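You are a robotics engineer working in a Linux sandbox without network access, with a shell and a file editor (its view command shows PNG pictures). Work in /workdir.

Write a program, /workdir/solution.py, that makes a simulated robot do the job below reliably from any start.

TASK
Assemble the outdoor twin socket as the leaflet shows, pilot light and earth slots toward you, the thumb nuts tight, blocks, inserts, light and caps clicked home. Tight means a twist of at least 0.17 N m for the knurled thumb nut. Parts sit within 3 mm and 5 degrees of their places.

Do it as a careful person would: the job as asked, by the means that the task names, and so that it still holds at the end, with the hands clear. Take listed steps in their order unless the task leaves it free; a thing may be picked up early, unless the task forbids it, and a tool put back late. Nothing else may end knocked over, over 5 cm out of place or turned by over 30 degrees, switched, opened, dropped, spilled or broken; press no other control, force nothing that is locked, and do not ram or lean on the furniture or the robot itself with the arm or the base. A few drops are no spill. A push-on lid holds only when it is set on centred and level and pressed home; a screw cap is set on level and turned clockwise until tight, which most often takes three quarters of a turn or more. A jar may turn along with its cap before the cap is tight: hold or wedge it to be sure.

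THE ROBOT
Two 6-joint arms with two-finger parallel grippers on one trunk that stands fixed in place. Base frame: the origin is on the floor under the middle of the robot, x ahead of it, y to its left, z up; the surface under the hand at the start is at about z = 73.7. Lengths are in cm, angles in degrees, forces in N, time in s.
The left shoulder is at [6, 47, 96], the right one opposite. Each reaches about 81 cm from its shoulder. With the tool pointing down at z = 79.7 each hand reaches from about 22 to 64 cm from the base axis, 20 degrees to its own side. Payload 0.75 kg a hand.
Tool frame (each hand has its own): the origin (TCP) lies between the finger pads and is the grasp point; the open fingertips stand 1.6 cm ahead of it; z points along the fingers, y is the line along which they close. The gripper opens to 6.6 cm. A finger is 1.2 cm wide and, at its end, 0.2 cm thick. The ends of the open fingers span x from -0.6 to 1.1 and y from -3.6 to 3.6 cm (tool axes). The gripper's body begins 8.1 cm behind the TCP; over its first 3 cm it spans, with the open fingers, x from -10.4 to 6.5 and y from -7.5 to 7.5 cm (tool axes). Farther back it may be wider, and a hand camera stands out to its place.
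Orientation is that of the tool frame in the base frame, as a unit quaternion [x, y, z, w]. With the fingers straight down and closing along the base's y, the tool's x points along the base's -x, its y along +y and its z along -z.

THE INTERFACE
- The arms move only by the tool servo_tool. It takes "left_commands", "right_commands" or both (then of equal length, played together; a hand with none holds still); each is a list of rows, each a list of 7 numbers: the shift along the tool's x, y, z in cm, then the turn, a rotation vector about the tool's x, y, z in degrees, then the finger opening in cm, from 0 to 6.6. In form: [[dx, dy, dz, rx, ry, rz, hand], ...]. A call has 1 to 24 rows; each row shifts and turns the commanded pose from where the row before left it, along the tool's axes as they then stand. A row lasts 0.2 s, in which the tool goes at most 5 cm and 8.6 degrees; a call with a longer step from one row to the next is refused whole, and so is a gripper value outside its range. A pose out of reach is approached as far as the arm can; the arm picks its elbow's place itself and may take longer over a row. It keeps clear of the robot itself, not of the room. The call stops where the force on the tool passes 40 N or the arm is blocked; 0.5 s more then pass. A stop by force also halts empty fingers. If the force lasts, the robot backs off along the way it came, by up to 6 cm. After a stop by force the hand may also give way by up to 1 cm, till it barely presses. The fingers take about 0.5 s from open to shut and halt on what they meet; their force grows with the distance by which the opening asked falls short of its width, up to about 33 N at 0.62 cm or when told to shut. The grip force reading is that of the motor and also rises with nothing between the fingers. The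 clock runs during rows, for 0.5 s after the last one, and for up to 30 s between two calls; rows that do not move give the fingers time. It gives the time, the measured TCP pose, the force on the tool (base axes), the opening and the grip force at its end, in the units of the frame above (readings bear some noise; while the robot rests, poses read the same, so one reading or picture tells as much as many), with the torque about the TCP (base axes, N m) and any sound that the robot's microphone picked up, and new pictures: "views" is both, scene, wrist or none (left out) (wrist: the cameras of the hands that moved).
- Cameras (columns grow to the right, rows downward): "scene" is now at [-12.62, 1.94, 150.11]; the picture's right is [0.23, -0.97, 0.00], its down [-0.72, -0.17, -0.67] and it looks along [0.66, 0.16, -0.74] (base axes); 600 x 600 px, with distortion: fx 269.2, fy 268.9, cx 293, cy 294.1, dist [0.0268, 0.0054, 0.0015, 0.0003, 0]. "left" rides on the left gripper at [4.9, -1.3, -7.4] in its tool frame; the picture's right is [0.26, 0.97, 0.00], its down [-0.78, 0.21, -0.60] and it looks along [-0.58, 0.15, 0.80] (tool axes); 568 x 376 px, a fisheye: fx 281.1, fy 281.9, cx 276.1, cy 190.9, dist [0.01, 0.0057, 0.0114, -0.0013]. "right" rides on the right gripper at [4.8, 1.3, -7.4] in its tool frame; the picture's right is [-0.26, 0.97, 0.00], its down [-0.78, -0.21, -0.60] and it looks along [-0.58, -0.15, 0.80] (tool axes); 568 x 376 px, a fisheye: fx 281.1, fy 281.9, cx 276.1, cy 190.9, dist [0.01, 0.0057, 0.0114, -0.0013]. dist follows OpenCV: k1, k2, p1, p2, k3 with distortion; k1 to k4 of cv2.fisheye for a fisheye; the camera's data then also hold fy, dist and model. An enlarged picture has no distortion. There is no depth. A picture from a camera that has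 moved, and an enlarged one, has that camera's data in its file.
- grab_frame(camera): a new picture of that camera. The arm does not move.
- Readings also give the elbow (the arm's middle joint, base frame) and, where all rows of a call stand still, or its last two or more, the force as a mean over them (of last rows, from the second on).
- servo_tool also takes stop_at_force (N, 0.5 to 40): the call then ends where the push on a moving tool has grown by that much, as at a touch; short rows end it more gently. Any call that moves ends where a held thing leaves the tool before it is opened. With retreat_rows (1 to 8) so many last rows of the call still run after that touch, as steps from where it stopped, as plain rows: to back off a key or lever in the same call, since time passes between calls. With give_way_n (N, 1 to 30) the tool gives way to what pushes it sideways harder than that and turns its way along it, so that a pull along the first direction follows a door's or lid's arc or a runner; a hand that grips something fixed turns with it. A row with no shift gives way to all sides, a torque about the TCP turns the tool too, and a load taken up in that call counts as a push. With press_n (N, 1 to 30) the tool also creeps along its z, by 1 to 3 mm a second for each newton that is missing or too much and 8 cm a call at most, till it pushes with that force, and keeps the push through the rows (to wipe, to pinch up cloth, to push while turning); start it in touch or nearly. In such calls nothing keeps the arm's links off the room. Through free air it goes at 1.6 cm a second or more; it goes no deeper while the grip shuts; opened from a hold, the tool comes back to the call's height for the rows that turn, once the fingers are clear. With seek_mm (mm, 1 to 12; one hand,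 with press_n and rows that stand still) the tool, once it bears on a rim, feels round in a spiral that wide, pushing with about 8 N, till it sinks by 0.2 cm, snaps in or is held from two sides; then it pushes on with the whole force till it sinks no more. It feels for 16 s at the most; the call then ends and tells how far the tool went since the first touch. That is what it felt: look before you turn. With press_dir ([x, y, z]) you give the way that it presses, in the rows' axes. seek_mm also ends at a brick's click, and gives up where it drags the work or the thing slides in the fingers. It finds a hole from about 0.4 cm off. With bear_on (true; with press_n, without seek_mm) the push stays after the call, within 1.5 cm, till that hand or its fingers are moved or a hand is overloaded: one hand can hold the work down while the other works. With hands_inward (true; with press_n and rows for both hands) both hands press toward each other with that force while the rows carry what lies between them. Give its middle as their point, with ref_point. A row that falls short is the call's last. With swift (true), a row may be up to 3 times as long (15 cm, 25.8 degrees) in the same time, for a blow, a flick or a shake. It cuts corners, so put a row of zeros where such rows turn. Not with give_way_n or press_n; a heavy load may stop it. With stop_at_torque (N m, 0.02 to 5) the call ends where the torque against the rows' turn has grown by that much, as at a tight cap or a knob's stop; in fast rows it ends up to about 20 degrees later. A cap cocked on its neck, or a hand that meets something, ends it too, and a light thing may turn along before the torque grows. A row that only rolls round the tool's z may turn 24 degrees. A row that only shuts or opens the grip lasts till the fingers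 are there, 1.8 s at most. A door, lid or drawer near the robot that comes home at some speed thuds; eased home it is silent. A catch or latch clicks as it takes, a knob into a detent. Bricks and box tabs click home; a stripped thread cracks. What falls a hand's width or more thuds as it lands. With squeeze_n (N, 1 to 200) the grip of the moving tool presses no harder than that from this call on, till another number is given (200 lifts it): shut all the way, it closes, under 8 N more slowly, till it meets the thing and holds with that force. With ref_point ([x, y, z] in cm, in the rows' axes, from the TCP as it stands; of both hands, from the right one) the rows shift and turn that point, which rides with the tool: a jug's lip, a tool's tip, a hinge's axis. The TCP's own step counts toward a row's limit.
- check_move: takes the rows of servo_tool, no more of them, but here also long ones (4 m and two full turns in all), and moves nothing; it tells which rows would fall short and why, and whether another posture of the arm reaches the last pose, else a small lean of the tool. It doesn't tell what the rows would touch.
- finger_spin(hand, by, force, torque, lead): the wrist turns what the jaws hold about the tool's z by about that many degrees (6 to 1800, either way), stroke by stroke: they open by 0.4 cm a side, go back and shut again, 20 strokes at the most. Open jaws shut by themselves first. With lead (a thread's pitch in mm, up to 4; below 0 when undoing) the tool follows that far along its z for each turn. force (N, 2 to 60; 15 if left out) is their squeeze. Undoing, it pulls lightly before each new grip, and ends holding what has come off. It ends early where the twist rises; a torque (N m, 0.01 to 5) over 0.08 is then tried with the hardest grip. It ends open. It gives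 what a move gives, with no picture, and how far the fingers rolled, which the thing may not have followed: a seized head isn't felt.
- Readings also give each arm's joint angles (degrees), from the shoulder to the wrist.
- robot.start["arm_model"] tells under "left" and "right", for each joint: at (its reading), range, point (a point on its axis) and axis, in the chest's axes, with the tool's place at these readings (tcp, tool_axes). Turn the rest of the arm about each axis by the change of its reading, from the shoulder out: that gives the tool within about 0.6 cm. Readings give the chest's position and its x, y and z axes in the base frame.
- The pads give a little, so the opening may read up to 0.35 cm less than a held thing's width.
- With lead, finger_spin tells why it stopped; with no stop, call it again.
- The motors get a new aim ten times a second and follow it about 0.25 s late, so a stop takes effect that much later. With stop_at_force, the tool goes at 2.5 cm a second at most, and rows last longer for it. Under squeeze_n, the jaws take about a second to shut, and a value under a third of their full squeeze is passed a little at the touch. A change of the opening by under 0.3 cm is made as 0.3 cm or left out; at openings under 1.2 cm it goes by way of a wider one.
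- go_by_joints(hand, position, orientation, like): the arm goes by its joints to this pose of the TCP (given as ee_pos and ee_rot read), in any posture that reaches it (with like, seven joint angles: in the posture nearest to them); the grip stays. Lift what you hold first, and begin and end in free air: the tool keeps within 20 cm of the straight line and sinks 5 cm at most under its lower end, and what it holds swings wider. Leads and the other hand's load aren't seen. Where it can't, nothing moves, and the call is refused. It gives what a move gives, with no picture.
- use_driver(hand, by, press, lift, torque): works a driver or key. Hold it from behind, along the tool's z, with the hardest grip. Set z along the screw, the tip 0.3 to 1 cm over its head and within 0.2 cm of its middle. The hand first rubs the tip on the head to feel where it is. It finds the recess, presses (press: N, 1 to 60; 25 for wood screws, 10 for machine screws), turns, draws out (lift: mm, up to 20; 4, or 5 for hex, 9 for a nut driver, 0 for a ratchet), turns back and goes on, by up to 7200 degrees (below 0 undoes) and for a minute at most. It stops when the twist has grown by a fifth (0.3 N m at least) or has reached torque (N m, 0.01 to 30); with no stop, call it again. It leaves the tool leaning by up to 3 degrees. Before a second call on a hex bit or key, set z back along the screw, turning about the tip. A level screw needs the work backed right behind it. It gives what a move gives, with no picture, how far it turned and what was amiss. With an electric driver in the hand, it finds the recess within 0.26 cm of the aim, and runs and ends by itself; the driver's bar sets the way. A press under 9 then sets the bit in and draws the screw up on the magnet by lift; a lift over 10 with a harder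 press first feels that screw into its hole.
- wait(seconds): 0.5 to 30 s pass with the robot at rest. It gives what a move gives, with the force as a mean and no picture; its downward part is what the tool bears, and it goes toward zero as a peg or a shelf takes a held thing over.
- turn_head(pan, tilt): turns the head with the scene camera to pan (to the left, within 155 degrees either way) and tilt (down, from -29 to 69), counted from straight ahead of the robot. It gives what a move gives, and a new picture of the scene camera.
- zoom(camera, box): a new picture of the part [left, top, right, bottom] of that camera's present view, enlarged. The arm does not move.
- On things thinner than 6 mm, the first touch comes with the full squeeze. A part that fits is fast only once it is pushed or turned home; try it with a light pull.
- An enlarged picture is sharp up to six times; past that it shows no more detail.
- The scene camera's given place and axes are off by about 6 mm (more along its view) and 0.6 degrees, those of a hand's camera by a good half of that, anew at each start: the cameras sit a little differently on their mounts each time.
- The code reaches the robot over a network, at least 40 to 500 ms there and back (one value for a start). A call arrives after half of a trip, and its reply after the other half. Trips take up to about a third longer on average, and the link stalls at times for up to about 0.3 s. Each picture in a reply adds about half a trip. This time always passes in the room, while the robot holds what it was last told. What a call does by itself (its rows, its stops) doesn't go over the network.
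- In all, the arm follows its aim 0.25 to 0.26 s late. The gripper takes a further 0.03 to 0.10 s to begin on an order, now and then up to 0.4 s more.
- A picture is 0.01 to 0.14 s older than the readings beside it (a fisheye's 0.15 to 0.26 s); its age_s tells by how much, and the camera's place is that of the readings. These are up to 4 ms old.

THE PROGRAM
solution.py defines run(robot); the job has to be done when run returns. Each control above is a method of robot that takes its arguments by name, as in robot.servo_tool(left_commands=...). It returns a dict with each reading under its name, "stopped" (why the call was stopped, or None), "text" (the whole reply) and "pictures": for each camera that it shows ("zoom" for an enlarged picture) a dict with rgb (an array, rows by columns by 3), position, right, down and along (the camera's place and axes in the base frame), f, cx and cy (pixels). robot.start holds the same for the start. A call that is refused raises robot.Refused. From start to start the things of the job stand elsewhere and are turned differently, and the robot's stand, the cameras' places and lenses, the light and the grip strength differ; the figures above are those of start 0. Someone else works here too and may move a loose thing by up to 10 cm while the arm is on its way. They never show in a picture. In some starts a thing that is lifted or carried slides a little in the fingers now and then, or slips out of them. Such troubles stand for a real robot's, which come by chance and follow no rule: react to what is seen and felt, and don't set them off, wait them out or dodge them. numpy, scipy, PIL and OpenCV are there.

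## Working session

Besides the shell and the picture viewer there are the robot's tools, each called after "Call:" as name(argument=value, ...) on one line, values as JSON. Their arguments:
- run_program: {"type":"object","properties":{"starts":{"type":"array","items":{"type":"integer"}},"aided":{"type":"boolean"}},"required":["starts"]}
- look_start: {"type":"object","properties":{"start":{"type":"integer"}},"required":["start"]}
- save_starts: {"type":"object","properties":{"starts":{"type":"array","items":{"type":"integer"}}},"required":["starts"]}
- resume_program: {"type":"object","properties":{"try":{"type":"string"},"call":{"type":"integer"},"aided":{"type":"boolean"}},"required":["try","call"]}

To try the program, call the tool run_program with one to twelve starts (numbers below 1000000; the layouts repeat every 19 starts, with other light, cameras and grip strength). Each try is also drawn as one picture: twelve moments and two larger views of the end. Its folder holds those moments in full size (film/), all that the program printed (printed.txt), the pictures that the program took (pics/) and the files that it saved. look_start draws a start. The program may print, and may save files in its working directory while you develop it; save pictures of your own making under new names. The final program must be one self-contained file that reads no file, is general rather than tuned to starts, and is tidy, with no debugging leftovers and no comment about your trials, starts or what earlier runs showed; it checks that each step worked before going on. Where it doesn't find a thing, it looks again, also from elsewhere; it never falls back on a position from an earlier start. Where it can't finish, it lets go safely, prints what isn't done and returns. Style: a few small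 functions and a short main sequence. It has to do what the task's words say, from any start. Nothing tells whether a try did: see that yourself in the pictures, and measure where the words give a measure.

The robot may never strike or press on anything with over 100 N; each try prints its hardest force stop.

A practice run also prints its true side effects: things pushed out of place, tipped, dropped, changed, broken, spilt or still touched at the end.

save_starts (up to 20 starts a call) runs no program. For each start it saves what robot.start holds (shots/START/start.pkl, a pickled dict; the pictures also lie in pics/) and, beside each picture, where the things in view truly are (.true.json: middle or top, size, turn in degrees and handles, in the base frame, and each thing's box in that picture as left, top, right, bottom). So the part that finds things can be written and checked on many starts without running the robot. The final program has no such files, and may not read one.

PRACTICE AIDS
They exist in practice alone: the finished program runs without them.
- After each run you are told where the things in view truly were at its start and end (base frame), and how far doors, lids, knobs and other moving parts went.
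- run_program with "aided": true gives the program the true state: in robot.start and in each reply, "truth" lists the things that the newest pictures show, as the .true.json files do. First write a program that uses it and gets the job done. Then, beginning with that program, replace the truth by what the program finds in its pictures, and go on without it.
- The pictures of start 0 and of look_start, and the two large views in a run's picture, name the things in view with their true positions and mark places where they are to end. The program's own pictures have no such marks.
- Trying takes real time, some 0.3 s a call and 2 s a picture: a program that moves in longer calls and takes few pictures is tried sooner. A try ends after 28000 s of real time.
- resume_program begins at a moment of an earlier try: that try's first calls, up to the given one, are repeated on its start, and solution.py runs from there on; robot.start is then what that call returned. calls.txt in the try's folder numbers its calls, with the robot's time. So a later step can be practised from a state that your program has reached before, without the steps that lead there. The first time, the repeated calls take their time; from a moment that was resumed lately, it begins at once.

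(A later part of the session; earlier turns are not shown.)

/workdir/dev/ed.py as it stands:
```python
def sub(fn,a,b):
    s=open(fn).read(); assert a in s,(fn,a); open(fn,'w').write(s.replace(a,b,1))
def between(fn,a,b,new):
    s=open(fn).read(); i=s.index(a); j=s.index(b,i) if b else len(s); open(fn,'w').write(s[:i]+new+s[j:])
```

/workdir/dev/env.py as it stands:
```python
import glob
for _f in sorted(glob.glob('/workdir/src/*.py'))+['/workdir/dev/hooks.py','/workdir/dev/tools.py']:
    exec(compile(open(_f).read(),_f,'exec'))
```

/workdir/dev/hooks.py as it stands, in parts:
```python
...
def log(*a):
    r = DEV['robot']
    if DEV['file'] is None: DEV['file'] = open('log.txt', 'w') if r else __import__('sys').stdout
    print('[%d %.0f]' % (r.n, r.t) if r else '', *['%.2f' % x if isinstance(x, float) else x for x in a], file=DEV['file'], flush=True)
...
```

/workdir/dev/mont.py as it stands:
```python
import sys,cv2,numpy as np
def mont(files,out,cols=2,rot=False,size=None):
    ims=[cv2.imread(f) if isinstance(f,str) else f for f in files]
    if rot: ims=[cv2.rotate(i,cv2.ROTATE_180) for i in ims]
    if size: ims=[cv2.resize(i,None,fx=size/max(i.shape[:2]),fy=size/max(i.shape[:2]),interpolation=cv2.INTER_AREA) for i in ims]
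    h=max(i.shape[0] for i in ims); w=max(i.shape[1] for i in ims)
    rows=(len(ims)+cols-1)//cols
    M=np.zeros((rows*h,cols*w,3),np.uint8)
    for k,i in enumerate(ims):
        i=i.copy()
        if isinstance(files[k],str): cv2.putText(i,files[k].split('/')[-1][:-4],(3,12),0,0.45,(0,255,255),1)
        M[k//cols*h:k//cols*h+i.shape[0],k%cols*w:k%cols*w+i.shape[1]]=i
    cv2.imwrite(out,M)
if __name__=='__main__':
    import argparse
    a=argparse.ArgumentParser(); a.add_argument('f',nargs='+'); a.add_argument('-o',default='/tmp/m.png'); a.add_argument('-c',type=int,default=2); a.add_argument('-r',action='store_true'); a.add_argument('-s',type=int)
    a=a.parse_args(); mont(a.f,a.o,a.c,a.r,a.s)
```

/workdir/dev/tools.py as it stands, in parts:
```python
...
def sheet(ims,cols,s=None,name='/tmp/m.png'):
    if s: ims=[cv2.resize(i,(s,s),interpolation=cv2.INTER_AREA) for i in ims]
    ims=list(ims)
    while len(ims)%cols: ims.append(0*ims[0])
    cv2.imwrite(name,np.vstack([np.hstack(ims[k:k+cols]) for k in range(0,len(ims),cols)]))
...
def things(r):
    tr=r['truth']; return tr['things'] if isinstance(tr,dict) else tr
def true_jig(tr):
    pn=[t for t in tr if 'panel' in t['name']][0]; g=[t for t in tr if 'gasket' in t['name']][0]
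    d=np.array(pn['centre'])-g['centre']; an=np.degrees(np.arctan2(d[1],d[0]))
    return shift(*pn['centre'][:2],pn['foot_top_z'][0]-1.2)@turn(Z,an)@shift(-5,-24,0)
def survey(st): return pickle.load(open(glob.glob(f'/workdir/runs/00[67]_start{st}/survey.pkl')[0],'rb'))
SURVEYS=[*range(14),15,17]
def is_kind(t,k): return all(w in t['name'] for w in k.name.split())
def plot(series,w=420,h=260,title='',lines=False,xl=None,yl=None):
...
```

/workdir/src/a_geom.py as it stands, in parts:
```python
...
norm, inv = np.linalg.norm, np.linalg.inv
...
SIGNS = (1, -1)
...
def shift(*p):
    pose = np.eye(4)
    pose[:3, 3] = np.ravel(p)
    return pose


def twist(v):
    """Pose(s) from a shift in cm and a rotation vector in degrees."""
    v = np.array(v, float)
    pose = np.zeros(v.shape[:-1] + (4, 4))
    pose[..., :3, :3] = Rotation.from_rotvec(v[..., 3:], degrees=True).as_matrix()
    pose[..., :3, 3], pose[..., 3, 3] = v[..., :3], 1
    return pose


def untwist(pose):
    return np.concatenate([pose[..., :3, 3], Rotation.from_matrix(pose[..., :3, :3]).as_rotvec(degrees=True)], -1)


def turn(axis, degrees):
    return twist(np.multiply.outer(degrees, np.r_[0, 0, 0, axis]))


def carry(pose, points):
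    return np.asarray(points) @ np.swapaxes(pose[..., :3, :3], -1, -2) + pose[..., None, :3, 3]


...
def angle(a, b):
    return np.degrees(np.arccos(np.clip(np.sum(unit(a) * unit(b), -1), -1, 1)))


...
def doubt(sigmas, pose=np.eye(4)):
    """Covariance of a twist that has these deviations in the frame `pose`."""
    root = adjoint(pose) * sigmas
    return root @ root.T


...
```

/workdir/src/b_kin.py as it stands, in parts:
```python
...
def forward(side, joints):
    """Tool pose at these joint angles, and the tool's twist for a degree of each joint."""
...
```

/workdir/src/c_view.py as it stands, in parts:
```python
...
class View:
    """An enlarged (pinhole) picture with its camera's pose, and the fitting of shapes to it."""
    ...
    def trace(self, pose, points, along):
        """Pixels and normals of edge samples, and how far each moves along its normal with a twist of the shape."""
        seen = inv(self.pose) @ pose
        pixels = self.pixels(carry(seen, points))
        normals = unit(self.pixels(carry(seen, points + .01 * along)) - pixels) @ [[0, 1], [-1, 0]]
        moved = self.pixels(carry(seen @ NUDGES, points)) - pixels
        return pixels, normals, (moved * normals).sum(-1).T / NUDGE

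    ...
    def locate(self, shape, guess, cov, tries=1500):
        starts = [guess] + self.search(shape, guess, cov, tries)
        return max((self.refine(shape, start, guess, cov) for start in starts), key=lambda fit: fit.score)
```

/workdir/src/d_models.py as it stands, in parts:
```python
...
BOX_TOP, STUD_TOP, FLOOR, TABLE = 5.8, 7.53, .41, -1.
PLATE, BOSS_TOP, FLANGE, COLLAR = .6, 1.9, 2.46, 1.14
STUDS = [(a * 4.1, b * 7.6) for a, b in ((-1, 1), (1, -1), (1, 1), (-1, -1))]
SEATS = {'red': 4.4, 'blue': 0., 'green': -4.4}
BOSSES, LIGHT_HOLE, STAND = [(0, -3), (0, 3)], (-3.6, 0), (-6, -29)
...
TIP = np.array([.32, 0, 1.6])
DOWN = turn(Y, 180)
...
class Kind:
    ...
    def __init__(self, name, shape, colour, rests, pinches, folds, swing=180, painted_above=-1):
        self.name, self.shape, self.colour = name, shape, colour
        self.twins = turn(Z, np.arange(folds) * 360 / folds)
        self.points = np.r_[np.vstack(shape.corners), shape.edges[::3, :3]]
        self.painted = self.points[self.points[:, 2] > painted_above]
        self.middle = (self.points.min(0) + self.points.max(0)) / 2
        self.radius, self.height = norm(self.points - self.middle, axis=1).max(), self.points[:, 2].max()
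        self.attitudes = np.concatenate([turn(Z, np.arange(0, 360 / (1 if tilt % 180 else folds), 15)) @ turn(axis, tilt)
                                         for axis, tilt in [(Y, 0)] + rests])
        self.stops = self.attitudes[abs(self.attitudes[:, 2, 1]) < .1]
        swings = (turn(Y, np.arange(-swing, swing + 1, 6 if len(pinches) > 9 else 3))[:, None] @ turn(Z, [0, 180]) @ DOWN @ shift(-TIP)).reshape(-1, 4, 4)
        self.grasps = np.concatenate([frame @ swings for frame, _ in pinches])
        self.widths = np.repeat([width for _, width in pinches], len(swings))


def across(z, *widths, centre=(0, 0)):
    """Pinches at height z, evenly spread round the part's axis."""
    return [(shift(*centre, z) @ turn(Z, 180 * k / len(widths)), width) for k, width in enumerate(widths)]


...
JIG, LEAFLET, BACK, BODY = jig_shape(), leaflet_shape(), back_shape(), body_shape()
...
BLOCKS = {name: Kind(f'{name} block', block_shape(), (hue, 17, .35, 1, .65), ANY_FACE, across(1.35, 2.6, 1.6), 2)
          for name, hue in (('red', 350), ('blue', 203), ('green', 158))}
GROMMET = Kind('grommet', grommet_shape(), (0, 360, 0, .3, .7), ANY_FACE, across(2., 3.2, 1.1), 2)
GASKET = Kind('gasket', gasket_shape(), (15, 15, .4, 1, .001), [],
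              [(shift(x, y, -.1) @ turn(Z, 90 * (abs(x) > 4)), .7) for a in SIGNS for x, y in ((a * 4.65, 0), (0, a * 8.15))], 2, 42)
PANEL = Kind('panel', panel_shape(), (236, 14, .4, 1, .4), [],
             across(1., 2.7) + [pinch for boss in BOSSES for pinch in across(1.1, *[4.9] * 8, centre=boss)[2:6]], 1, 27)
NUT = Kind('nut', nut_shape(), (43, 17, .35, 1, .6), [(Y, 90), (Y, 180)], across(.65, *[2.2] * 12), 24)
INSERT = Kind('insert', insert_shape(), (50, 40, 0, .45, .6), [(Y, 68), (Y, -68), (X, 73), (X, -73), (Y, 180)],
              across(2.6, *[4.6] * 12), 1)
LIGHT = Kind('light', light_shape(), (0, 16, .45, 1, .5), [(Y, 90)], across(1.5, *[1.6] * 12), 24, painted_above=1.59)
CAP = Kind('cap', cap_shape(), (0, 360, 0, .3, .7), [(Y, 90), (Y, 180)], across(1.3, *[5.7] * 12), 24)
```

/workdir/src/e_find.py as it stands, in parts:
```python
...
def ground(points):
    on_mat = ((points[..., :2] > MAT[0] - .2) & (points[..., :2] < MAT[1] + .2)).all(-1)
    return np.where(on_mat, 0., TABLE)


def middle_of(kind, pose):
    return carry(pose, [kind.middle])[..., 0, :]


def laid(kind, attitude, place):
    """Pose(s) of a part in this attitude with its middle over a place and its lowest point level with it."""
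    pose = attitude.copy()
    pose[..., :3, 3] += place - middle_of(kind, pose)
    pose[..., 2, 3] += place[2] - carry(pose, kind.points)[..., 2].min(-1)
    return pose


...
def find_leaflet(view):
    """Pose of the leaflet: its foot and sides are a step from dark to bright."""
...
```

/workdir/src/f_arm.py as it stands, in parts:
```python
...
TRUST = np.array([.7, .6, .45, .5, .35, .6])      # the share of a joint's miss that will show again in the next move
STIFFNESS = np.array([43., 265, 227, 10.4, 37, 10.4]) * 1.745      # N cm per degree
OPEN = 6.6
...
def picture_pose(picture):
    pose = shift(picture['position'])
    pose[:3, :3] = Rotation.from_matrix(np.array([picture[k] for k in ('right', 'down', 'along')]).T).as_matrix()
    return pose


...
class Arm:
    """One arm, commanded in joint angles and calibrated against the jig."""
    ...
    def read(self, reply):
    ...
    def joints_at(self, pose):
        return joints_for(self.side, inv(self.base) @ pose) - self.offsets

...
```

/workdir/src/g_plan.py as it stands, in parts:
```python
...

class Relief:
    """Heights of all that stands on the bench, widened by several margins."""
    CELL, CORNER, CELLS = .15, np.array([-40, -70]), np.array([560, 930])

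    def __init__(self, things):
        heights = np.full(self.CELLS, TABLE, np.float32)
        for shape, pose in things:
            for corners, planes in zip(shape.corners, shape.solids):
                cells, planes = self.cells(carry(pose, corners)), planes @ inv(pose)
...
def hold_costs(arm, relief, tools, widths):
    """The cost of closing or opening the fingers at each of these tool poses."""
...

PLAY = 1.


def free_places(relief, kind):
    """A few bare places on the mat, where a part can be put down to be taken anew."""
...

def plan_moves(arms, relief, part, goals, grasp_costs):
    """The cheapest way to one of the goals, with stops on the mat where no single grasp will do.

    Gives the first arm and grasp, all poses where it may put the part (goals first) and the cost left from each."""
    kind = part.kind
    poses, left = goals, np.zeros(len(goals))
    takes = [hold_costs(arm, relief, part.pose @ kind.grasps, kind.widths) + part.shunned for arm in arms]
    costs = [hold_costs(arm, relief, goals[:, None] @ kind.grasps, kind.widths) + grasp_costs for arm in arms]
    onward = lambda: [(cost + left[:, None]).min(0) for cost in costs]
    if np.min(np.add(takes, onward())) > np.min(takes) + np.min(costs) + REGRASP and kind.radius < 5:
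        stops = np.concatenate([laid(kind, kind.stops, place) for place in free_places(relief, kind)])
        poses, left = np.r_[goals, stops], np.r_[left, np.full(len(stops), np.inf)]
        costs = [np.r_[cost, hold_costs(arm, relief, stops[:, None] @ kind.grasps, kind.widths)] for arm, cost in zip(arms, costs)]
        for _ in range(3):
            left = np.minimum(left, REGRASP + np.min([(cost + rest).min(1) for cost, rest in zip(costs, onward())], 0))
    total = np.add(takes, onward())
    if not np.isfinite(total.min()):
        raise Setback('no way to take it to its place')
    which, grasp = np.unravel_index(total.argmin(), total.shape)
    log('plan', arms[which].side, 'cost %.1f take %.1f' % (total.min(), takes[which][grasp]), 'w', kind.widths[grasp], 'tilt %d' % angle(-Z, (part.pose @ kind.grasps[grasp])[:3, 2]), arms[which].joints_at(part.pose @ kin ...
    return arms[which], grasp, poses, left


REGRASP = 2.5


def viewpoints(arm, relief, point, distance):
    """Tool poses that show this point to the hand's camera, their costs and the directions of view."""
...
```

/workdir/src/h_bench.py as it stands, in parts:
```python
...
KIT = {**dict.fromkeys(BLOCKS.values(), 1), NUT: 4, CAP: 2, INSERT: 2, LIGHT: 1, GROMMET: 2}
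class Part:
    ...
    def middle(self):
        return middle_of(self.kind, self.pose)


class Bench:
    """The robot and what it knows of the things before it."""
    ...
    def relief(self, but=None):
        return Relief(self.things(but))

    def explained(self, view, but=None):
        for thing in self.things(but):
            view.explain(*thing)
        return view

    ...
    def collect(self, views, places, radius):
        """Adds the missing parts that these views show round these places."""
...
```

```bash
cd /workdir && cat >> dev/tools.py <<'E'
import json
class Dummy:
    def __init__(s,st): s.start=pickle.load(open(f'/workdir/shots/{st}/start.pkl','rb'))
def truth(st):
    tr=[]
    for fn in sorted(glob.glob(f'/workdir/shots/{st}/pics/*.true.json'))[::-1]:
        tr+=[t for t in json.load(open(fn))['things'] if not any(u['centre']==t['centre'] for u in tr)]
    if st in SURVEYS:
        for s in survey(st): tr+=[t for t in things(s) if not any(u['name']==t['name'] and norm(np.subtract(u['centre'],t['centre']))<2.5 for u in tr)]
    return tr
def fake_bench(st):
    b=Bench.__new__(Bench); b.robot=Dummy(st); b.parts=[]; b.arms=[Arm(b.robot,s) for s in ('left','right')]; b.jig=true_jig(truth(st))
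    for a in b.arms: a.base=inv(b.jig); a.joints=a.rest.copy()
    b.leaflet=twist([20,-12,TABLE,0,0,0])
    if st in SURVEYS:
        p=survey(st)[1]['pictures']['zoom']; f=View(p,picture_pose(p)).locate(JIG,b.jig,doubt([1,1,1,.6,.6,1])); b.leaflet=find_leaflet(View(p,inv(f.pose)@picture_pose(p))); b.seen=f.pose
    return b
E
cat > /tmp/t.py <<'E'
exec(open('dev/env.py').read())
for st in range(19):
    b=fake_bench(st); b.parts=[Part(PANEL,shift(0,0,6.25))]; R=b.relief(); line='%2d %s'%(st,untwist(b.jig)[[0,1,2,5]].round(1))
    angles=np.arange(180,-180,-7.5); ring_=turn(Z,angles)
    G=NUT.grasps[:len(NUT.grasps)//12]; G=G[G[:,2,2]<-.6]
    for s in STUDS:
        best=[]
        for a in b.arms:
            T=shift(*s,6.85)@ring_[:,None]@G; c=hold_costs(a,R,T,np.full(len(G),2.2)); q=a.joints_at(T)
            ok=(c<6)&(abs(q-np.roll(q,1,0)).max(-1)<30)
            run=np.zeros(len(G)); m=run.copy()
            for o in np.r_[ok,ok]: run=(run+7.5)*o; m=np.maximum(m,run)
            k=m.argmax(); best.append((m[k],a.side[0],int(angle(G[k][:3,2],-Z)+.5)))
        line+='   %d %s t%d'%max(best)
    print(line,len(truth(st)))
E
python /tmp/t.py
```

```text
Traceback (most recent call last):
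  File "/tmp/t.py", line 9, in <module>
    T=shift(*s,6.85)@ring_[:,None]@G; c=hold_costs(a,R,T,np.full(len(G),2.2)); q=a.joints_at(T)
                                                                                 ~~~~~~~~~~~^^^
  File "/workdir/src/f_arm.py", line 64, in joints_at
    return joints_for(self.side, inv(self.base) @ pose) - self.offsets
           ~~~~~~~~~~^^^^^^^^^^^^^^^^^^^^^^^^^^^^^^^^^^
  File "/workdir/src/b_kin.py", line 28, in joints_for
    m = turn(Y, 90 - lean - bend) @ turn(Z, -waist) @ pose @ turn(Y, -90)
        ~~~~^^^^^^^^^^^^^^^^^^^^^
  File "/workdir/src/a_geom.py", line 41, in turn
    return twist(np.multiply.outer(degrees, np.r_[0, 0, 0, axis]))
  File "/workdir/src/a_geom.py", line 31, in twist
    pose[..., :3, :3] = Rotation.from_rotvec(v[..., 3:], degrees=True).as_matrix()
                        ~~~~~~~~~~~~~~~~~~~~^^^^^^^^^^^^^^^^^^^^^^^^^^
  File "scipy/spatial/transform/_rotation.pyx", line 1280, in scipy.spatial.transform._rotation.Rotation.from_rotvec
ValueError: Expected `rot_vec` to have shape (3,) or (N, 3), got (48, 34, 3)
```

```bash
cd /workdir && python - <<'E'
exec(open('dev/ed.py').read())
sub('src/a_geom.py','''    v = np.array(v, float)
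    pose = np.zeros(v.shape[:-1] + (4, 4))
    pose[..., :3, :3] = Rotation.from_rotvec(v[..., 3:], degrees=True).as_matrix()
    pose[..., :3, 3], pose[..., 3, 3] = v[..., :3], 1
    return pose''','''    rows = np.array(v, float).reshape(-1, 6)
    pose = np.zeros((len(rows), 4, 4))
    pose[:, :3, :3] = Rotation.from_rotvec(rows[:, 3:], degrees=True).as_matrix()
    pose[:, :3, 3], pose[:, 3, 3] = rows[:, :3], 1
    return pose.reshape(np.shape(v)[:-1] + (4, 4))''')
E
python /tmp/t.py
```

```text
 0 [45.7 16.7 74.7  2.7]   352 l t24   187 l t6   345 l t24   337 l t12 16
 1 [46.5  5.6 74.8  5. ]   345 l t18   120 r t42   330 l t6   187 r t12 16
 2 [50.9  0.8 75.9 -6.9]   330 l t0   135 r t36   127 l t42   337 r t0 16
 3 [48.9  3.9 75.8 -6.9]   337 l t12   135 r t42   157 l t36   180 r t30 16
 4 [48.4  6.  75.   5. ]   345 l t18   105 r t42   330 l t0   157 r t36 16
 5 [48.   3.5 74.2 -1.1]   337 l t12   127 r t36   172 l t36   330 r t0 16
 6 [43.6  3.6 74.2 -1.1]   345 l t24   157 r t36   337 l t6   337 r t6 16
 7 [50.3  6.4 75.6 -2.3]   337 l t12   97 r t42   165 l t36   142 r t36 16
 8 [48.5  4.4 75.1  3.4]   337 l t12   120 r t42   330 l t0   172 r t36 16
 9 [48.5  5.7 74.8  2.7]   337 l t18   105 r t42   330 l t0   157 r t36 16
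10 [48.8  8.2 74.1 -4.2]   345 l t18   105 r t42   337 l t0   157 l t36 16
11 [52.4  4.1 75.9 -2.3]   337 l t6   105 r t42   135 l t36   150 r t36 16
12 [47.2  3.9 75.4  1.9]   337 l t18   127 r t36   330 l t0   330 r t0 16
13 [49.6  1.3 75.6  3.8]   330 l t6   127 r t42   150 l t36   330 r t0 16
14 [49.7  3.2 74.5  1.1]   337 l t6   120 r t42   157 l t36   180 r t6 16
15 [49.4  0.1 75.5 -6.9]   337 l t6   150 r t36   135 l t36   337 r t6 16
16 [48.7  3.6 75.2  1.9]   337 l t12   120 r t42   165 l t36   187 r t12 16
17 [47.8  1.5 75.7  3.1]   330 l t12   135 r t36   165 l t36   330 r t6 16
18 [50.3  2.9 74.4 -1.5]   330 l t6   120 r t42   150 l t36   180 r t18 16
```

```bash
cd /workdir && cat > /tmp/t.py <<'E'
exec(open('dev/env.py').read())
np.set_printoptions(precision=2)
D=[];Tq=[];G=[]
for gi,(run,lo,hi) in enumerate((('016_start6',0,59),('016_start6',98,279),('016_start1',0,275))):
    last=None
    for s,n,c,q,f,t in pickle.load(open(f'runs/{run}/trace.pkl','rb')):
        if n and lo<n<hi:
            T,J=forward(s,q); R=T[:3,:3]
            tau=np.degrees((f@R)@J[:3])+100*(t@R)@J[3:]
            D.append(c-q);Tq.append(-tau);G.append(gi*2+(s=='left'))
D=np.array(D);Tq=np.array(Tq);G=np.array(G)
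sheet([plot([(D[G==g,j],Tq[G==g,j]) for g in range(6)],title='joint %d assumed %.0f'%(j,STIFFNESS[j]),w=500,h=360) for j in range(6)],3)
E
python /tmp/t.py
```

```text
(no output)
```

View /tmp/m.png

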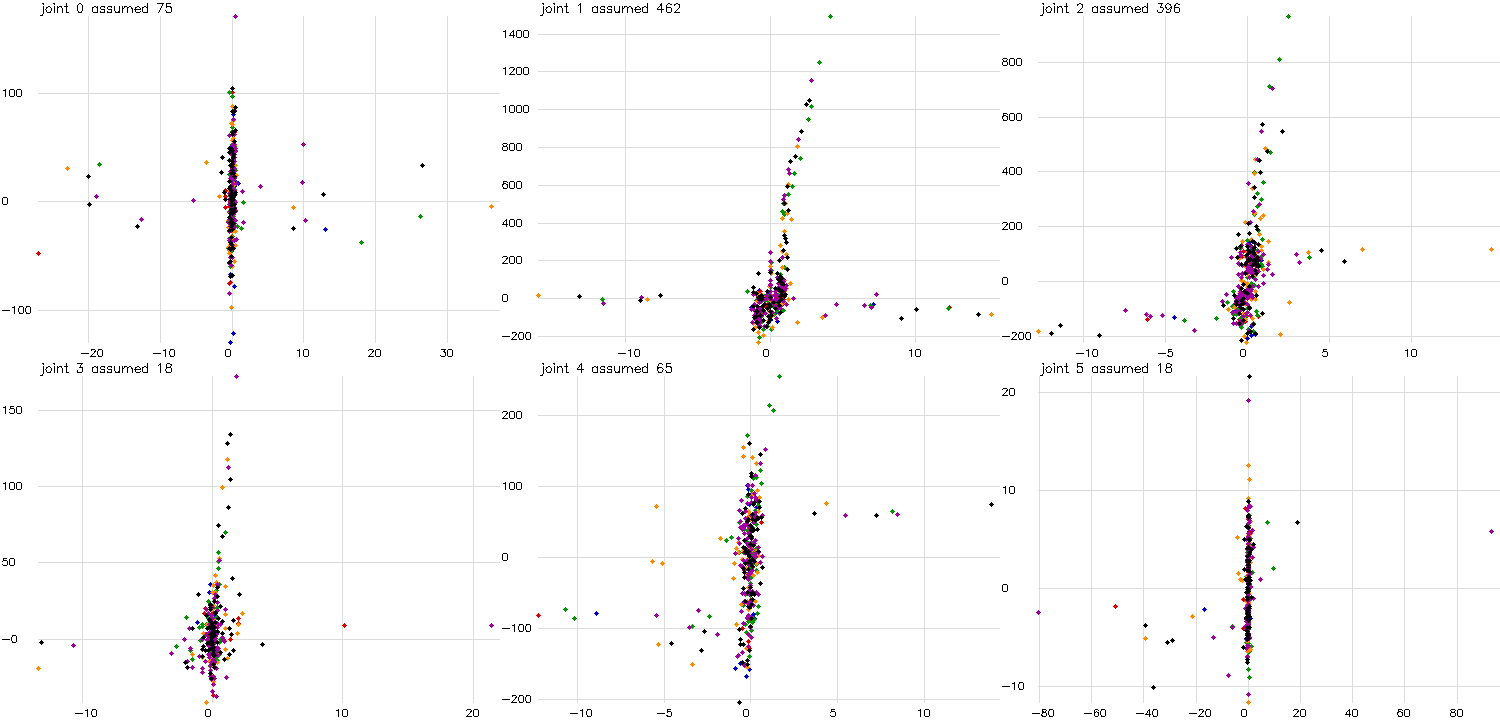

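```bash
cd /workdir && cat > /tmp/t.py <<'E'
exec(open('dev/env.py').read())
import re
np.set_printoptions(precision=2)
S=[[] for _ in range(6)]
for run in ('016_start6','016_start1','016_start3','016_start12'):
    pushes={int(m) for m in re.findall(r'\[(\d+) \d+\] (?:push|down)',open(f'runs/{run}/log.txt').read())}
    grp=[]
    for s,n,c,q,f,t in pickle.load(open(f'runs/{run}/trace.pkl','rb')):
        if n in pushes:
            T,J=forward(s,q); R=T[:3,:3]
            tau=np.degrees((f@R)@J[:3])+100*(t@R)@J[3:]; grp.append((c-q,-tau))
        elif grp:
            g=np.array(grp); grp=[]
            if len(g)>2:
                for j in range(6): S[j].append((g[:,0,j]-g[:,0,j].mean(),g[:,1,j]-g[:,1,j].mean()))
for j in range(6):
    x=np.concatenate([s[0] for s in S[j]]);y=np.concatenate([s[1] for s in S[j]]); print(j,x@y/(x@x),y@y/(x@y),STIFFNESS[j])
sheet([plot(S[j],title='joint %d assumed %.0f'%(j,STIFFNESS[j]),w=420,h=280,lines=True) for j in range(6)],3)
E
python /tmp/t.py
```

```text
0 163.8293107915686 272.4477446723589 75.03500000000001
1 355.22092053723327 404.38451953906184 462.425
2 318.7341846467142 429.6347075087105 396.115
3 84.30208413133258 91.20968929038806 18.148000000000003
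4 99.31429049751482 226.74679808362853 64.565
5 27.205233376289627 60.32696310673871 18.148000000000003
```

View /tmp/m.png

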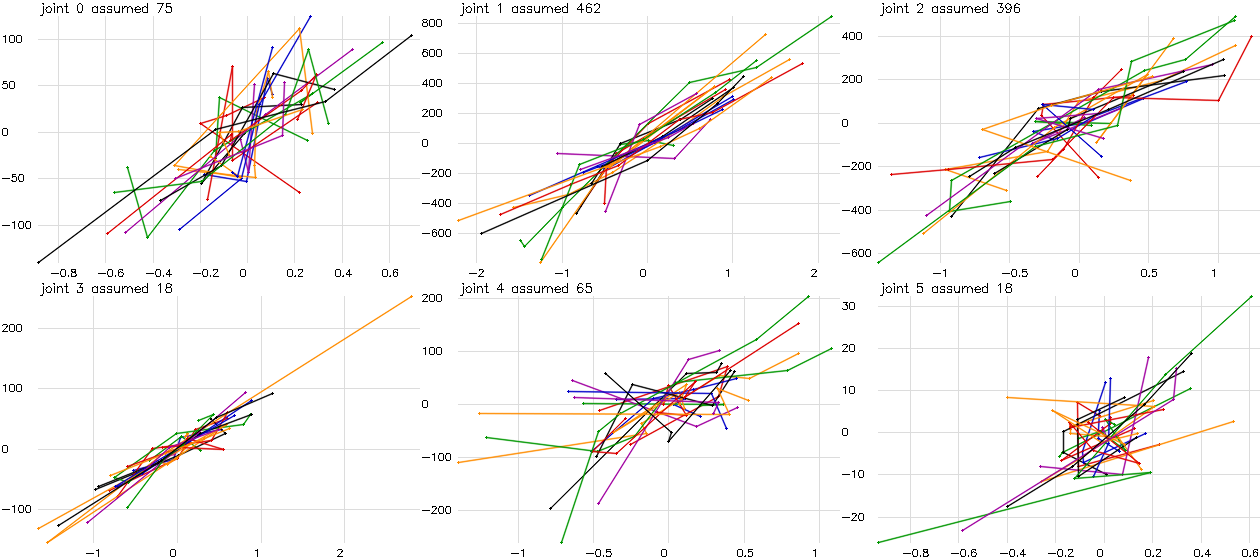

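```bash
cd /workdir && python - <<'E'
exec(open('dev/ed.py').read())
sub('src/f_arm.py','STIFFNESS = np.array([43., 265, 227, 10.4, 37, 10.4]) * 1.745 ','STIFFNESS = np.array([175., 350, 350, 87, 175, 48]) ')
E
cat > /tmp/t.py <<'E'
exec(open('dev/env.py').read())
_log=log
def log(*a): pass
out={}
for st in map(int,sys.argv[2:]):
    b=fake_bench(st); b.parts=[Part(PANEL,shift(5,24,1.2)),Part(GASKET,shift(-10,24,1.2))]
    if st in SURVEYS:
        V=[b.explained(View(s['pictures']['zoom'],inv(b.seen)@picture_pose(s['pictures']['zoom']))) for s in survey(st)[2:5]]
        b.collect(V,[(x, y, 0) for x in (-14, 0, 14) for y in range(-41, 20, 14)], 7.5)
    L=[]
    for t in truth(st):
        k=next((k for k in KIT if is_kind(t,k)),None)
        if k is None: continue
        c=carry(inv(b.jig),[t['centre']])[0]; p=[p for p in b.parts if p.kind is k and norm(p.middle-c)<1.2]
        L.append((k.name,c,t['tilt'],t['yaw']-untwist(b.jig)[5],np.diff(t['foot_top_z'])[0],p[0].pose if p else None))
    out[st]=(b.jig,b.leaflet,L)
pickle.dump(out,open(sys.argv[1],'wb'))
E
(python /tmp/t.py /tmp/l1.pkl 0 1 2 3 4 5 6 7 & python /tmp/t.py /tmp/l2.pkl 8 9 10 11 12 13 14 15 16 17 18; wait) && cat > /tmp/t.py <<'E'
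exec(open('dev/env.py').read())
np.set_printoptions(precision=1)
L={**pickle.load(open('/tmp/l1.pkl','rb')),**pickle.load(open('/tmp/l2.pkl','rb'))}
pickle.dump(L,open('dev/layouts_raw.pkl','wb'))
for st,(J,lf,P) in L.items():
    s=''
    for n,c,tilt,yaw,h,p in P:
        hd=lambda v:int(np.degrees(np.arctan2(v[1],v[0]))-yaw)%180 if abs(v[2])<.9 else None
        if p is None: s+=' | MISSING %s %s t%d h%.1f'%(n,c,tilt,h)
        elif tilt>5 or abs(angle(p[:3,2],Z))>8: s+=' | %s t%d/%d h%.1f %s'%(n[:5],tilt,angle(p[:3,2],Z),h,[hd(p[:3,k]) for k in range(3)])
    print(st,s)
E
python /tmp/t.py
```

```text
0  | gromm t90/89 h1.1 [None, 91, 1] | red b t90/90 h1.6 [None, 0, 90] | blue  t90/90 h1.6 [None, 0, 90] | MISSING nut [ 8.6 -1.1  0.7] t0 h1.3 | light t90/90 h1.6 [None, 65, 156]
1  | gromm t0/179 h3.1 [1, 91, None] | red b t90/90 h1.6 [None, 0, 90] | blue  t90/90 h1.6 [None, 0, 91] | green t90/90 h1.6 [None, 0, 89] | cap t14/13 h4.3 [18, 107, None] | light t90/90 h1.6 [None, 85, 176]
2  | gromm t90/90 h3.2 [0, None, 90] | red b t90/90 h1.6 [None, 0, 90] | blue  t90/89 h1.6 [None, 0, 91] | light t90/90 h1.6 [None, 91, 0]
3  | MISSING grommet [10.5  1.2  1.6] t0 h3.1 | red b t90/90 h1.6 [None, 0, 91] | blue  t90/90 h1.6 [None, 0, 90] | inser t68/67 h5.6 [None, 179, 90] | light t90/92 h1.6 [None, 91, 1]
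4  | MISSING grommet [ 8.6 -3.8  1.6] t0 h3.1 | gromm t0/179 h3.1 [0, 89, None] | red b t90/90 h1.6 [None, 0, 89] | blue  t90/90 h1.6 [None, 0, 89] | green t90/89 h1.6 [None, 0, 91] | light t90/84 h1.6 [None, 86, 177]
5  | MISSING grommet [-13.7 -38.2  -0.5] t90 h1.1 | gromm t18/163 h3.9 [1, 93, None] | red b t90/89 h1.6 [None, 0, 90] | blue  t90/90 h1.6 [None, 0, 90] | green t90/90 h1.6 [None, 0, 89] | nut t90/90 h2.7 [None, 179, 89] | light t90/89 h1.6 [None, 92, 2]
6  | red b t90/90 h1.6 [None, 0, 90] | blue  t90/89 h1.6 [None, 0, 91] | green t90/90 h1.6 [None, 0, 89] | light t90/84 h1.6 [None, 90, 0]
7  | red b t90/90 h1.6 [None, 0, 91] | light t90/89 h1.6 [None, 87, 178]
8  | red b t90/88 h1.6 [None, 0, 91] | blue  t90/90 h1.6 [None, 0, 91] | green t90/90 h1.6 [None, 0, 91] | light t90/81 h1.6 [None, 89, 0]
9  | gromm t0/179 h3.1 [1, 90, None] | gromm t0/179 h3.1 [0, 90, None] | red b t90/90 h1.6 [None, 0, 90] | blue  t90/89 h1.6 [None, 1, 92] | green t90/90 h1.6 [None, 0, 90] | cap t14/12 h4.1 [171, 80, None] | light t90/74 h1.6 [None, 89, 178]
10  | gromm t0/179 h3.1 [0, 90, None] | red b t90/90 h1.6 [None, 0, 90] | blue  t90/89 h1.6 [None, 0, 91] | green t90/90 h1.6 [None, 0, 91] | light t90/89 h1.6 [None, 91, 1]
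11  | MISSING grommet [12.5  9.   1.5] t0 h3.1 | blue  t90/90 h1.6 [None, 0, 91] | green t90/89 h1.6 [None, 178, 88] | light t90/94 h1.6 [None, 86, 177]
12  | gromm t22/20 h4.1 [0, 94, None] | gromm t0/179 h3.1 [0, 90, None] | red b t90/90 h1.6 [None, 0, 90] | blue  t90/90 h1.6 [None, 0, 90] | light t90/90 h1.6 [None, 88, 179]
13  | MISSING grommet [ -1.3 -16.2   1.5] t0 h3.1 | red b t90/90 h1.6 [None, 0, 91] | blue  t90/90 h1.6 [None, 0, 90] | green t90/90 h1.6 [None, 0, 89] | light t90/90 h1.6 [None, 91, 0]
14  | MISSING grommet [-18.  -13.    1.5] t0 h3.1 | MISSING grommet [ 12.7 -21.    1.5] t0 h3.1 | MISSING red block [-12.9 -21.2   0.8] t90 h1.6 | MISSING blue block [-18.  -22.1   0.8] t90 h1.6 | MISSING green block [-18.5 -33.7   0.8] t90 h1.6 | MISSING nut [ 12.4 -32.5   0.6] t0 h1.3 | MISSING nut [-15.5  -4.6   0.6] t0 h1.3 | MISSING nut [ -2.  -28.8   0.6] t0 h1.3 | MISSING nut [ -5.9 -26.4   0.6] t0 h1.3 | MISSING insert [ -9.  -39.    0.7] t0 h3.4 | MISSING cap [  6.1 -24.6   1.3] t0 h2.5 | MISSING insert [ 9.2 -9.2  1.7] t0 h3.4 | MISSING cap [12.6  3.9  1.3] t0 h2.5 | MISSING light [ -7.5 -32.7   0.8] t90 h1.6
15  | red b t90/89 h1.6 [None, 0, 91] | blue  t90/90 h1.6 [None, 179, 88] | green t90/89 h1.6 [None, 0, 91] | inser t21/20 h4.8 [89, 179, None] | light t90/89 h1.6 [None, 92, 2]
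16  | MISSING grommet [ -5.5 -21.6   1.5] t0 h3.1 | MISSING grommet [-14.1  -7.2   1.5] t0 h3.1 | MISSING red block [-17.2 -16.1   0.8] t90 h1.6 | MISSING blue block [-14.2 -32.6   0.8] t90 h1.6 | MISSING green block [-17.3 -21.5   0.8] t90 h1.6 | MISSING nut [ -1.6 -13.1   0.6] t0 h1.3 | MISSING nut [ 11.9 -24.5   0.6] t0 h1.3 | MISSING nut [ -8.8 -30.2   0.6] t0 h1.3 | MISSING nut [ -1.8 -32.1   0.6] t0 h1.3 | MISSING insert [10.2  1.8  1.7] t0 h3.4 | MISSING cap [10.1 -7.7  1.3] t0 h2.5 | MISSING insert [-10.  -39.6   0.7] t0 h3.4 | MISSING cap [-11.8   7.7   1.3] t0 h2.5 | MISSING light [ -4.  -26.1   0.8] t90 h1.6
17  | red b t90/90 h1.6 [None, 0, 90] | blue  t90/89 h1.6 [None, 0, 91] | cap t15/15 h4.5 [176, 85, None] | light t90/94 h1.6 [None, 86, 177]
18  | MISSING grommet [12.  -6.8  1.5] t0 h3.1 | MISSING grommet [ -8.3 -40.2   0.6] t0 h3.1 | MISSING red block [-14.4 -24.8   0.8] t90 h1.6 | MISSING blue block [-13.4 -31.3   0.8] t90 h1.6 | MISSING green block [-18.5 -19.8   0.8] t90 h1.6 | MISSING nut [-18.9  -6.1   0.7] t0 h1.3 | MISSING nut [ 12.2 -30.4   0.7] t0 h1.3 | MISSING nut [ -1.  -34.4   0.7] t0 h1.3 | MISSING nut [ -0.3 -29.7   0.7] t0 h1.3 | MISSING insert [ 12.9 -20.5   1.7] t0 h3.4 | MISSING cap [-10.9 -14.5   1.3] t0 h2.6 | MISSING insert [  5.8 -28.4   1.7] t0 h3.4 | MISSING cap [-12.9   4.2   1.3] t0 h2.6 | MISSING light [ -4.1 -24.6   0.8] t90 h1.6
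```

```bash
cd /workdir && python - <<'E'
exec(open('dev/ed.py').read())
# ---- models
sub('src/d_models.py',"PLATE, BOSS_TOP, FLANGE, COLLAR = .6, 1.9, 2.46, 1.14\n","PLATE, BOSS_TOP, FLANGE, COLLAR, DECK = .6, 1.9, 2.46, 1.14, 6.85\n")
between('src/d_models.py',"        swings = (turn(Y","        self.grasps =","""        tilts = np.arange(-swing, swing + 1, 6 if len(pinches) > 9 else 3)
        tips = twist([[*(.25 * np.sin(np.radians(tilt)) ** 4 * Z - TIP), 0, 0, 0] for tilt in tilts])
        swings = (turn(Y, tilts)[:, None] @ turn(Z, [0, 180]) @ DOWN @ tips[:, None]).reshape(-1, 4, 4)
""")
sub('src/d_models.py',"across(2.6, *[4.6] * 12)","across(2.72, *[4.6] * 12)")
sub('src/d_models.py',"across(1.5, *[1.6] * 12)","across(1.65, *[1.55] * 12)")
open('src/d_models.py','a').write('''
# A step puts a part at its goal; the part first meets its seat when it is `entry` above that.
Step = collections.namedtuple('Step', 'kind goal entry clicks')
STEPS = [*(Step(BLOCKS[colour], shift(0, y, FLOOR), .71, True) for colour, y in SEATS.items()),
         *(Step(GROMMET, shift(0, a * 8.345, 2.75) @ turn(Z, 90), 3.05, False) for a in SIGNS),
         Step(GASKET, shift(0, 0, BOX_TOP), STUD_TOP - BOX_TOP, False),
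         Step(PANEL, shift(0, 0, DECK - PLATE), STUD_TOP - DECK + PLATE, False),
         *(Step(NUT, shift(*stud, DECK), STUD_TOP - DECK, False) for stud in STUDS),
         *(Step(INSERT, shift(*boss, DECK - PLATE + BOSS_TOP - FLANGE), FLANGE, True) for boss in BOSSES),
         Step(LIGHT, shift(*LIGHT_HOLE, DECK - COLLAR), COLLAR, True),
         *(Step(CAP, shift(*boss, DECK + .06), 2.15, True) for boss in BOSSES)]
''')
sub('src/d_models.py',"SEATS = {'red': 4.4, 'blue': 0., 'green': -4.4}","SEATS = {'blue': 0., 'red': 4.4, 'green': -4.4}")
# ---- planner
sub('src/g_plan.py',"class Relief:","""PLAY = 1.      # how much wider than a part the fingers open
REGRASP = 2.5      # the cost of putting a part down and taking it anew
EASY = 6.      # the highest cost of a pose within a stroke


class Relief:""")
sub('src/g_plan.py',"PLAY = 1.\n\n\n",'''def stroke_lengths(costs):
    """From the costs of poses all round a nut: how many easy ones follow each of them clockwise."""
    return np.cumprod([np.roll(costs < EASY, k, 0) for k in range(1, len(costs))], 0).sum(0)


def goal_costs(arm, relief, kind, goals, grasps, widths):
    """The cost of each grasp at each goal; a nut should come where it can be turned a long way."""
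    costs = hold_costs(arm, relief, goals[:, None] @ grasps, widths)
    return costs + 50 / (stroke_lengths(costs) + 1) if kind is NUT else costs


''')
sub('src/g_plan.py',"REGRASP = 2.5\n\n\n","")
sub('src/g_plan.py',"def plan_moves(arms, relief, part, goals, grasp_costs):","def plan_moves(arms, relief, part, goals):")
sub('src/g_plan.py',"[hold_costs(arm, relief, goals[:, None] @ kind.grasps, kind.widths) + grasp_costs for arm in arms]","[goal_costs(arm, relief, kind, goals, kind.grasps, kind.widths) for arm in arms]")
E
cat >> dev/tools.py <<'E'
def layout(st,rng=None):
    J,lf,P=pickle.load(open('/workdir/dev/layouts_raw.pkl','rb'))[st]
    b=Bench.__new__(Bench); b.robot=Dummy(st); b.arms=[Arm(b.robot,s) for s in ('left','right')]; b.jig=J; b.leaflet=lf
    for a in b.arms: a.base=inv(J); a.joints=a.rest.copy()
    b.parts=[Part(PANEL,shift(5,24,1.2)),Part(GASKET,shift(-10,24,1.2))]
    for n,c,tilt,yaw,h,p in P:
        k=next(k for k in KIT if k.name==n)
        if p is None or (tilt==0 and p[2,2]<0) or k is LIGHT: p=laid(k,turn(Z,yaw+90*(k is not LIGHT))@turn(Y,tilt if p is None or k is not LIGHT else 90*np.sign(p[:3,2]@turn(Z,yaw)[:3,0])),np.r_[c[:2],ground(c)])
        elif tilt<45 and p[2,2]<0: p=p@shift(k.middle)@turn(Y,180)@shift(-k.middle)
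        if rng is not None and tilt in (0,90): m=middle_of(k,p); p=shift(m)@turn(Z,rng.uniform(0,360))@shift(-m)@p
        b.parts.append(Part(k,p))
    return b
E
cat > dev/t_plan.py <<'E'
exec(open('/workdir/dev/env.py').read())
def log(*a): pass
seed=int(sys.argv[1])
for st in map(int,sys.argv[2:]):
    b=layout(st,np.random.default_rng(seed*100+st) if seed else None); line=''; total=0; t0=time.time()
    for step in STEPS:
        k=step.kind; part=min((p for p in b.parts if p.kind is k and not p.fitted),key=lambda p:norm(p.middle-step.goal[:3,3])); goals=step.goal@k.twins; line+=' '+k.name[:2]+':'
        for moves in range(5):
            R=b.relief(part)
            try: arm,g,poses,left=plan_moves(b.arms,R,part,goals)
            except Setback: line+='NOWAY%s'%part.middle.round(); break
            G,w=k.grasps[g:g+1],k.widths[g:g+1]; c=hold_costs(arm,R,poses[:,None]@G,w)[:,0]; c2=c+left; c2[:len(goals)]=goal_costs(arm,R,k,goals,G,w)[:,0]
            i=c2.argmin(); take=hold_costs(arm,R,part.pose@G,w)[0]; line+=arm.side[0]; total+=1
            if take>4.5: line+='(take %.0f t%d)'%(take,angle(-Z,(part.pose@G[0])[:3,2]))
            if c[i]>4.5 and k is not NUT: line+='(put %.0f t%d)'%(c[i],angle(-Z,(poses[i]@G[0])[:3,2]))
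            part.pose=poses[i]
            if i<len(goals): break
        part.pose,part.fitted=step.goal,True
    print(st,total,'%.0fs'%(time.time()-t0),line,flush=True)
E
(python dev/t_plan.py 0 0 1 2 3 4 5 6 7 8 > /tmp/a.txt & python dev/t_plan.py 0 9 10 11 12 13 14 15 16 17 18 > /tmp/b.txt; wait); cat /tmp/a.txt /tmp/b.txt
```

```text
0 27 8s  bl:lll re:r(put 6 t54)l gr:l gr:l gr:l(take 8 t30)ll ga:l pa:l nu:l nu:l nu:rl nu:rl in:l in:rl li:r(take 7 t33)(put 6 t33)ll ca:l ca:rl
1 26 8s  bl:rr(put 6 t51)l re:r(put 5 t57)rl gr:rrl gr:rl gr:r ga:l pa:l nu:l nu:r nu:rl nu:r in:r(take 8 t48)l in:r li:r(take 5 t28)(put 5 t28)r ca:l ca:r
2 20 4s  bl:rl(put 5 t54)l re:r(put 7 t57)r(put 9 t39) gr:NOWAY[-14. -17.   1.] gr:r(take 5 t51)l gr:r ga:l pa:l nu:l nu:r nu:l nu:r in:r in:r li:rr ca:r ca:r
3 24 9s  bl:rrl re:r(take 5 t51)l gr:l gr:l(take 11 t30)l gr:r ga:l pa:l nu:l nu:r nu:rl nu:r in:rr in:rl li:rr ca:l ca:r
4 23 8s  bl:r(put 5 t48)l re:r(put 5 t48)l gr:rll gr:NOWAY[ 9. -4.  2.] gr:r ga:l pa:l nu:rl nu:r nu:rl nu:r in:l in:rl li:r(take 6 t48) ca:l ca:rl
5 27 6s  bl:rr(take 6 t57)l re:rrrl gr:r(take 5 t48)rl gr:rl gr:rrr ga:l pa:l nu:rl nu:r nu:rl nu:r(take 6 t54) in:NOWAY[9. 1. 2.] in:l li:r(take 8 t42)(put 8 t48) ca:r ca:r
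6 24 7s  bl:rr re:rrl gr:rr(take 5 t54)l gr:l(take 6 t39)l gr:r ga:l pa:l nu:l nu:r nu:rl nu:r in:r in:r li:r(take 5 t33)(put 6 t33)r(take 6 t48) ca:l ca:r
7 22 6s  bl:rl re:r(take 5 t45)l gr:l gr:l gr:r ga:l pa:l nu:rl nu:r nu:rl nu:r in:NOWAY[13. -0.  2.] in:rl li:rr ca:l ca:rl
8 23 9s  bl:rll re:rll gr:r(put 5 t48)l gr:rl gr:r ga:l pa:l nu:l nu:NOWAY[11.  7.  1.] nu:rl nu:r in:rr in:rl li:r ca:NOWAY[11. -4.  1.] ca:r
9 24 7s  bl:r(put 7 t57)l re:rrl gr:rrl gr:l gr:r ga:l pa:l nu:l nu:r nu:rl nu:r in:r in:rl li:rr ca:l ca:r
10 21 6s  bl:r(put 6 t57)l re:r(put 5 t54)l gr:rr(put 5 t51)l gr:l gr:r ga:l pa:l nu:l nu:r nu:rl nu:r in:NOWAY[12. -5.  2.] in:rl li:r(take 6 t48) ca:l ca:l
11 26 6s  bl:rrl re:rl(put 5 t9) gr:rrl(put 6 t36) gr:ll gr:r ga:l pa:l nu:rl nu:r(take 5 t36) nu:rl nu:r in:r in:rl li:r(take 5 t48) ca:l ca:rl
12 23 8s  bl:rrl re:r(put 5 t48)l gr:l gr:rl gr:rr ga:l pa:l nu:l(take 7 t23) nu:r nu:rl nu:r in:NOWAY[11. -3.  2.] in:rl li:r(take 9 t33)(put 6 t33)r ca:l ca:r
13 21 5s  bl:r(put 7 t54)l re:rr(put 5 t48)l(put 5 t9) gr:r(take 6 t54)l gr:rl gr:r ga:l pa:l nu:NOWAY[11.  3.  1.] nu:r nu:rl nu:r in:NOWAY[13. -3.  2.] in:r li:r(take 7 t38)(put 7 t54)l ca:r ca:r
14 24 8s  bl:rll re:r(put 5 t48)l gr:rrl gr:l gr:rr ga:l pa:l nu:l nu:r nu:rl nu:r in:r(take 6 t36)r in:rl li:r ca:NOWAY[13.  4.  1.] ca:r
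15 24 6s  bl:r(put 5 t48)r re:rl(put 6 t9) gr:r(take 5 t47)r(put 7 t9) gr:rl gr:r ga:l pa:l nu:rl nu:r nu:rl nu:r in:r in:rl li:r(take 5 t38)(put 5 t38)r ca:r ca:r
16 23 8s  bl:rr(put 5 t51)l re:r(put 7 t57)l gr:rr(put 5 t51)l gr:l gr:r ga:l pa:l nu:rl nu:r nu:rl nu:r in:NOWAY[10.  2.  2.] in:rl li:rr ca:NOWAY[10. -8.  1.] ca:l
17 23 7s  bl:r(take 5 t53)l re:rr(put 5 t51)l gr:rl gr:rl gr:r ga:l pa:l nu:rl nu:r nu:rl nu:r in:NOWAY[11.  3.  2.] in:r li:rr ca:r ca:r
18 23 8s  bl:rr(put 5 t51)l re:r(put 5 t51)l gr:rr(put 5 t51)l(put 5 t33) gr:NOWAY[12. -7.  2.] gr:r ga:l pa:l nu:l nu:r nu:rl nu:r in:r(put 5 t30) in:rl li:rr ca:l ca:l
```

```bash
cd /workdir && cat > /tmp/t.py <<'E'
exec(open('/workdir/dev/env.py').read())
np.set_printoptions(precision=0)
HI={NUT:.85,INSERT:2.95,CAP:2.05,GROMMET:2.6}
for st in range(19):
    b=layout(st)
    for p in b.parts[2:]:
        k=p.kind
        if p.middle[0]<7: continue
        R=b.relief(p); c=np.array([hold_costs(a,R,p.pose@k.grasps,k.widths) for a in b.arms])
        R2=Relief(b.things(p)+[(s.kind.shape,s.goal) for s in itertools.takewhile(lambda s:s.kind is not k,STEPS)]); c2=np.array([hold_costs(a,R2,p.pose@k.grasps,k.widths) for a in b.arms])
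        if c2.min()<4: continue
        z=carry(k.grasps[len(k.grasps)//len(set(k.widths))//2*0+60],[TIP])[0,2]; G=shift(0,0,HI[k]-{NUT:.65,INSERT:2.72,CAP:1.3,GROMMET:2}[k])@k.grasps
        c3=np.array([hold_costs(a,R,p.pose@G,k.widths) for a in b.arms]); c4=np.array([hold_costs(a,R2,p.pose@G,k.widths) for a in b.arms]); a,g=np.unravel_index(c3.argmin(),c3.shape); T=p.pose@G[g]
        print(st,k.name,p.middle,'now %.1f later %.1f | high now %.1f later %.1f'%(c.min(),c2.min(),c3.min(),c4.min()),*(('lr'[a],'tilt %d'%angle(-Z,T[:3,2]),'cam down' if T[2,0]<0 else 'cam up',b.arms[a].joints_at(T)) if c3.min()<99 else ()),'leaflet',untwist(b.leaflet)[[0,1,5]])
E
python /tmp/t.py
```

```text
0 grommet [16. -5. -0.] now 7.7 later 7.7 | high now 4.8 later 4.8 l tilt 33 cam down [-37.  64.  49.  27.  42. -50.] leaflet [22. -7. -8.]
1 insert [10. -9.  2.] now 3.7 later 8.0 | high now 3.7 later 7.9 r tilt 42 cam up [ 33.  60.  55.  43.  39. 113.] leaflet [ 18. -16.  -1.]
3 grommet [10.  1.  2.] now 11.1 later 11.1 | high now 11.0 later 11.0 l tilt 30 cam down [-40.  62.  43.   3.  45.  -6.] leaflet [ 20. -12. -10.]
4 grommet [ 9. -4.  2.] now inf later inf | high now inf later inf leaflet [ 19. -13.   1.]
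4 nut [ 13. -12.   1.] now 4.2 later 4.2 | high now 4.1 later 4.1 r tilt 42 cam down [ 33.  64.  50.  24.  28. -34.] leaflet [ 19. -13.   1.]
5 insert [9. 1. 2.] now 6.9 later inf | high now 6.8 later inf l tilt 30 cam down [-44.  60.  49.  20.  46. -40.] leaflet [ 21. -11.   2.]
6 grommet [12. -1.  2.] now 5.3 later 5.3 | high now 5.1 later 5.1 l tilt 42 cam up [ -32.   64.   48.  -45.   51. -100.] leaflet [ 22. -11.  11.]
7 insert [13. -0.  2.] now 9.4 later inf | high now 7.8 later inf l tilt 42 cam up [-41.  61.  50.  32.  35. 132.] leaflet [ 21. -12.  -5.]
8 nut [11.  7.  1.] now 4.0 later inf | high now 4.0 later inf l tilt 18 cam up [-38.  62.  44.  14.  61. 133.] leaflet [20. -8. -3.]
8 cap [11. -4.  1.] now inf later inf | high now inf later inf leaflet [20. -8. -3.]
10 insert [12. -5.  2.] now 11.6 later inf | high now 7.7 later inf l tilt 36 cam down [-40.  61.  49.   3.  34.  -5.] leaflet [ 21. -13.   7.]
11 nut [ 15. -19.  -0.] now 4.8 later 4.8 | high now 3.8 later 3.8 r tilt 36 cam up [  34.   63.   50.  -32.   41. -125.] leaflet [ 19. -10.  -1.]
12 grommet [ 16. -11.   0.] now 4.7 later 4.7 | high now 3.8 later 3.8 r tilt 38 cam up [  37.   62.   49.   -7.   31. -158.] leaflet [ 22. -13.   6.]
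12 nut [12.  4.  1.] now 6.5 later 7.2 | high now 6.2 later 6.4 l tilt 24 cam up [-40.  61.  48.  14.  50. 147.] leaflet [ 22. -13.   6.]
12 insert [11. -3.  2.] now inf later inf | high now 14.6 later inf l tilt 42 cam down [-50.  66.  41.  39.  48. -64.] leaflet [ 22. -13.   6.]
13 nut [11.  3.  1.] now inf later inf | high now inf later inf leaflet [ 21. -13.   6.]
13 insert [13. -3.  2.] now inf later inf | high now inf later inf leaflet [ 21. -13.   6.]
14 insert [ 9. -9.  2.] now 6.3 later 6.4 | high now 5.4 later 6.3 r tilt 36 cam up [ 32.  58.  55.  31.  40. 126.] leaflet [ 20. -12.   0.]
14 cap [13.  4.  1.] now inf later inf | high now 8.6 later inf l tilt 30 cam down [-34.  64.  43.  -6.  44.  11.] leaflet [ 20. -12.   0.]
16 insert [10.  2.  2.] now 4.2 later inf | high now 4.2 later inf l tilt 30 cam down [-43.  61.  45.  21.  50. -43.] leaflet [ 20. -12.   0.]
16 cap [10. -8.  1.] now inf later inf | high now 13.7 later inf r tilt 36 cam down [ 46.  65.  41. -30.  49.  55.] leaflet [ 20. -12.   0.]
17 insert [11.  3.  2.] now 4.1 later inf | high now 4.0 later inf l tilt 36 cam down [-46.  60.  49.  31.  46. -56.] leaflet [23. -8.  2.]
18 grommet [12. -7.  2.] now inf later inf | high now inf later inf leaflet [ 20. -12.   0.]
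```

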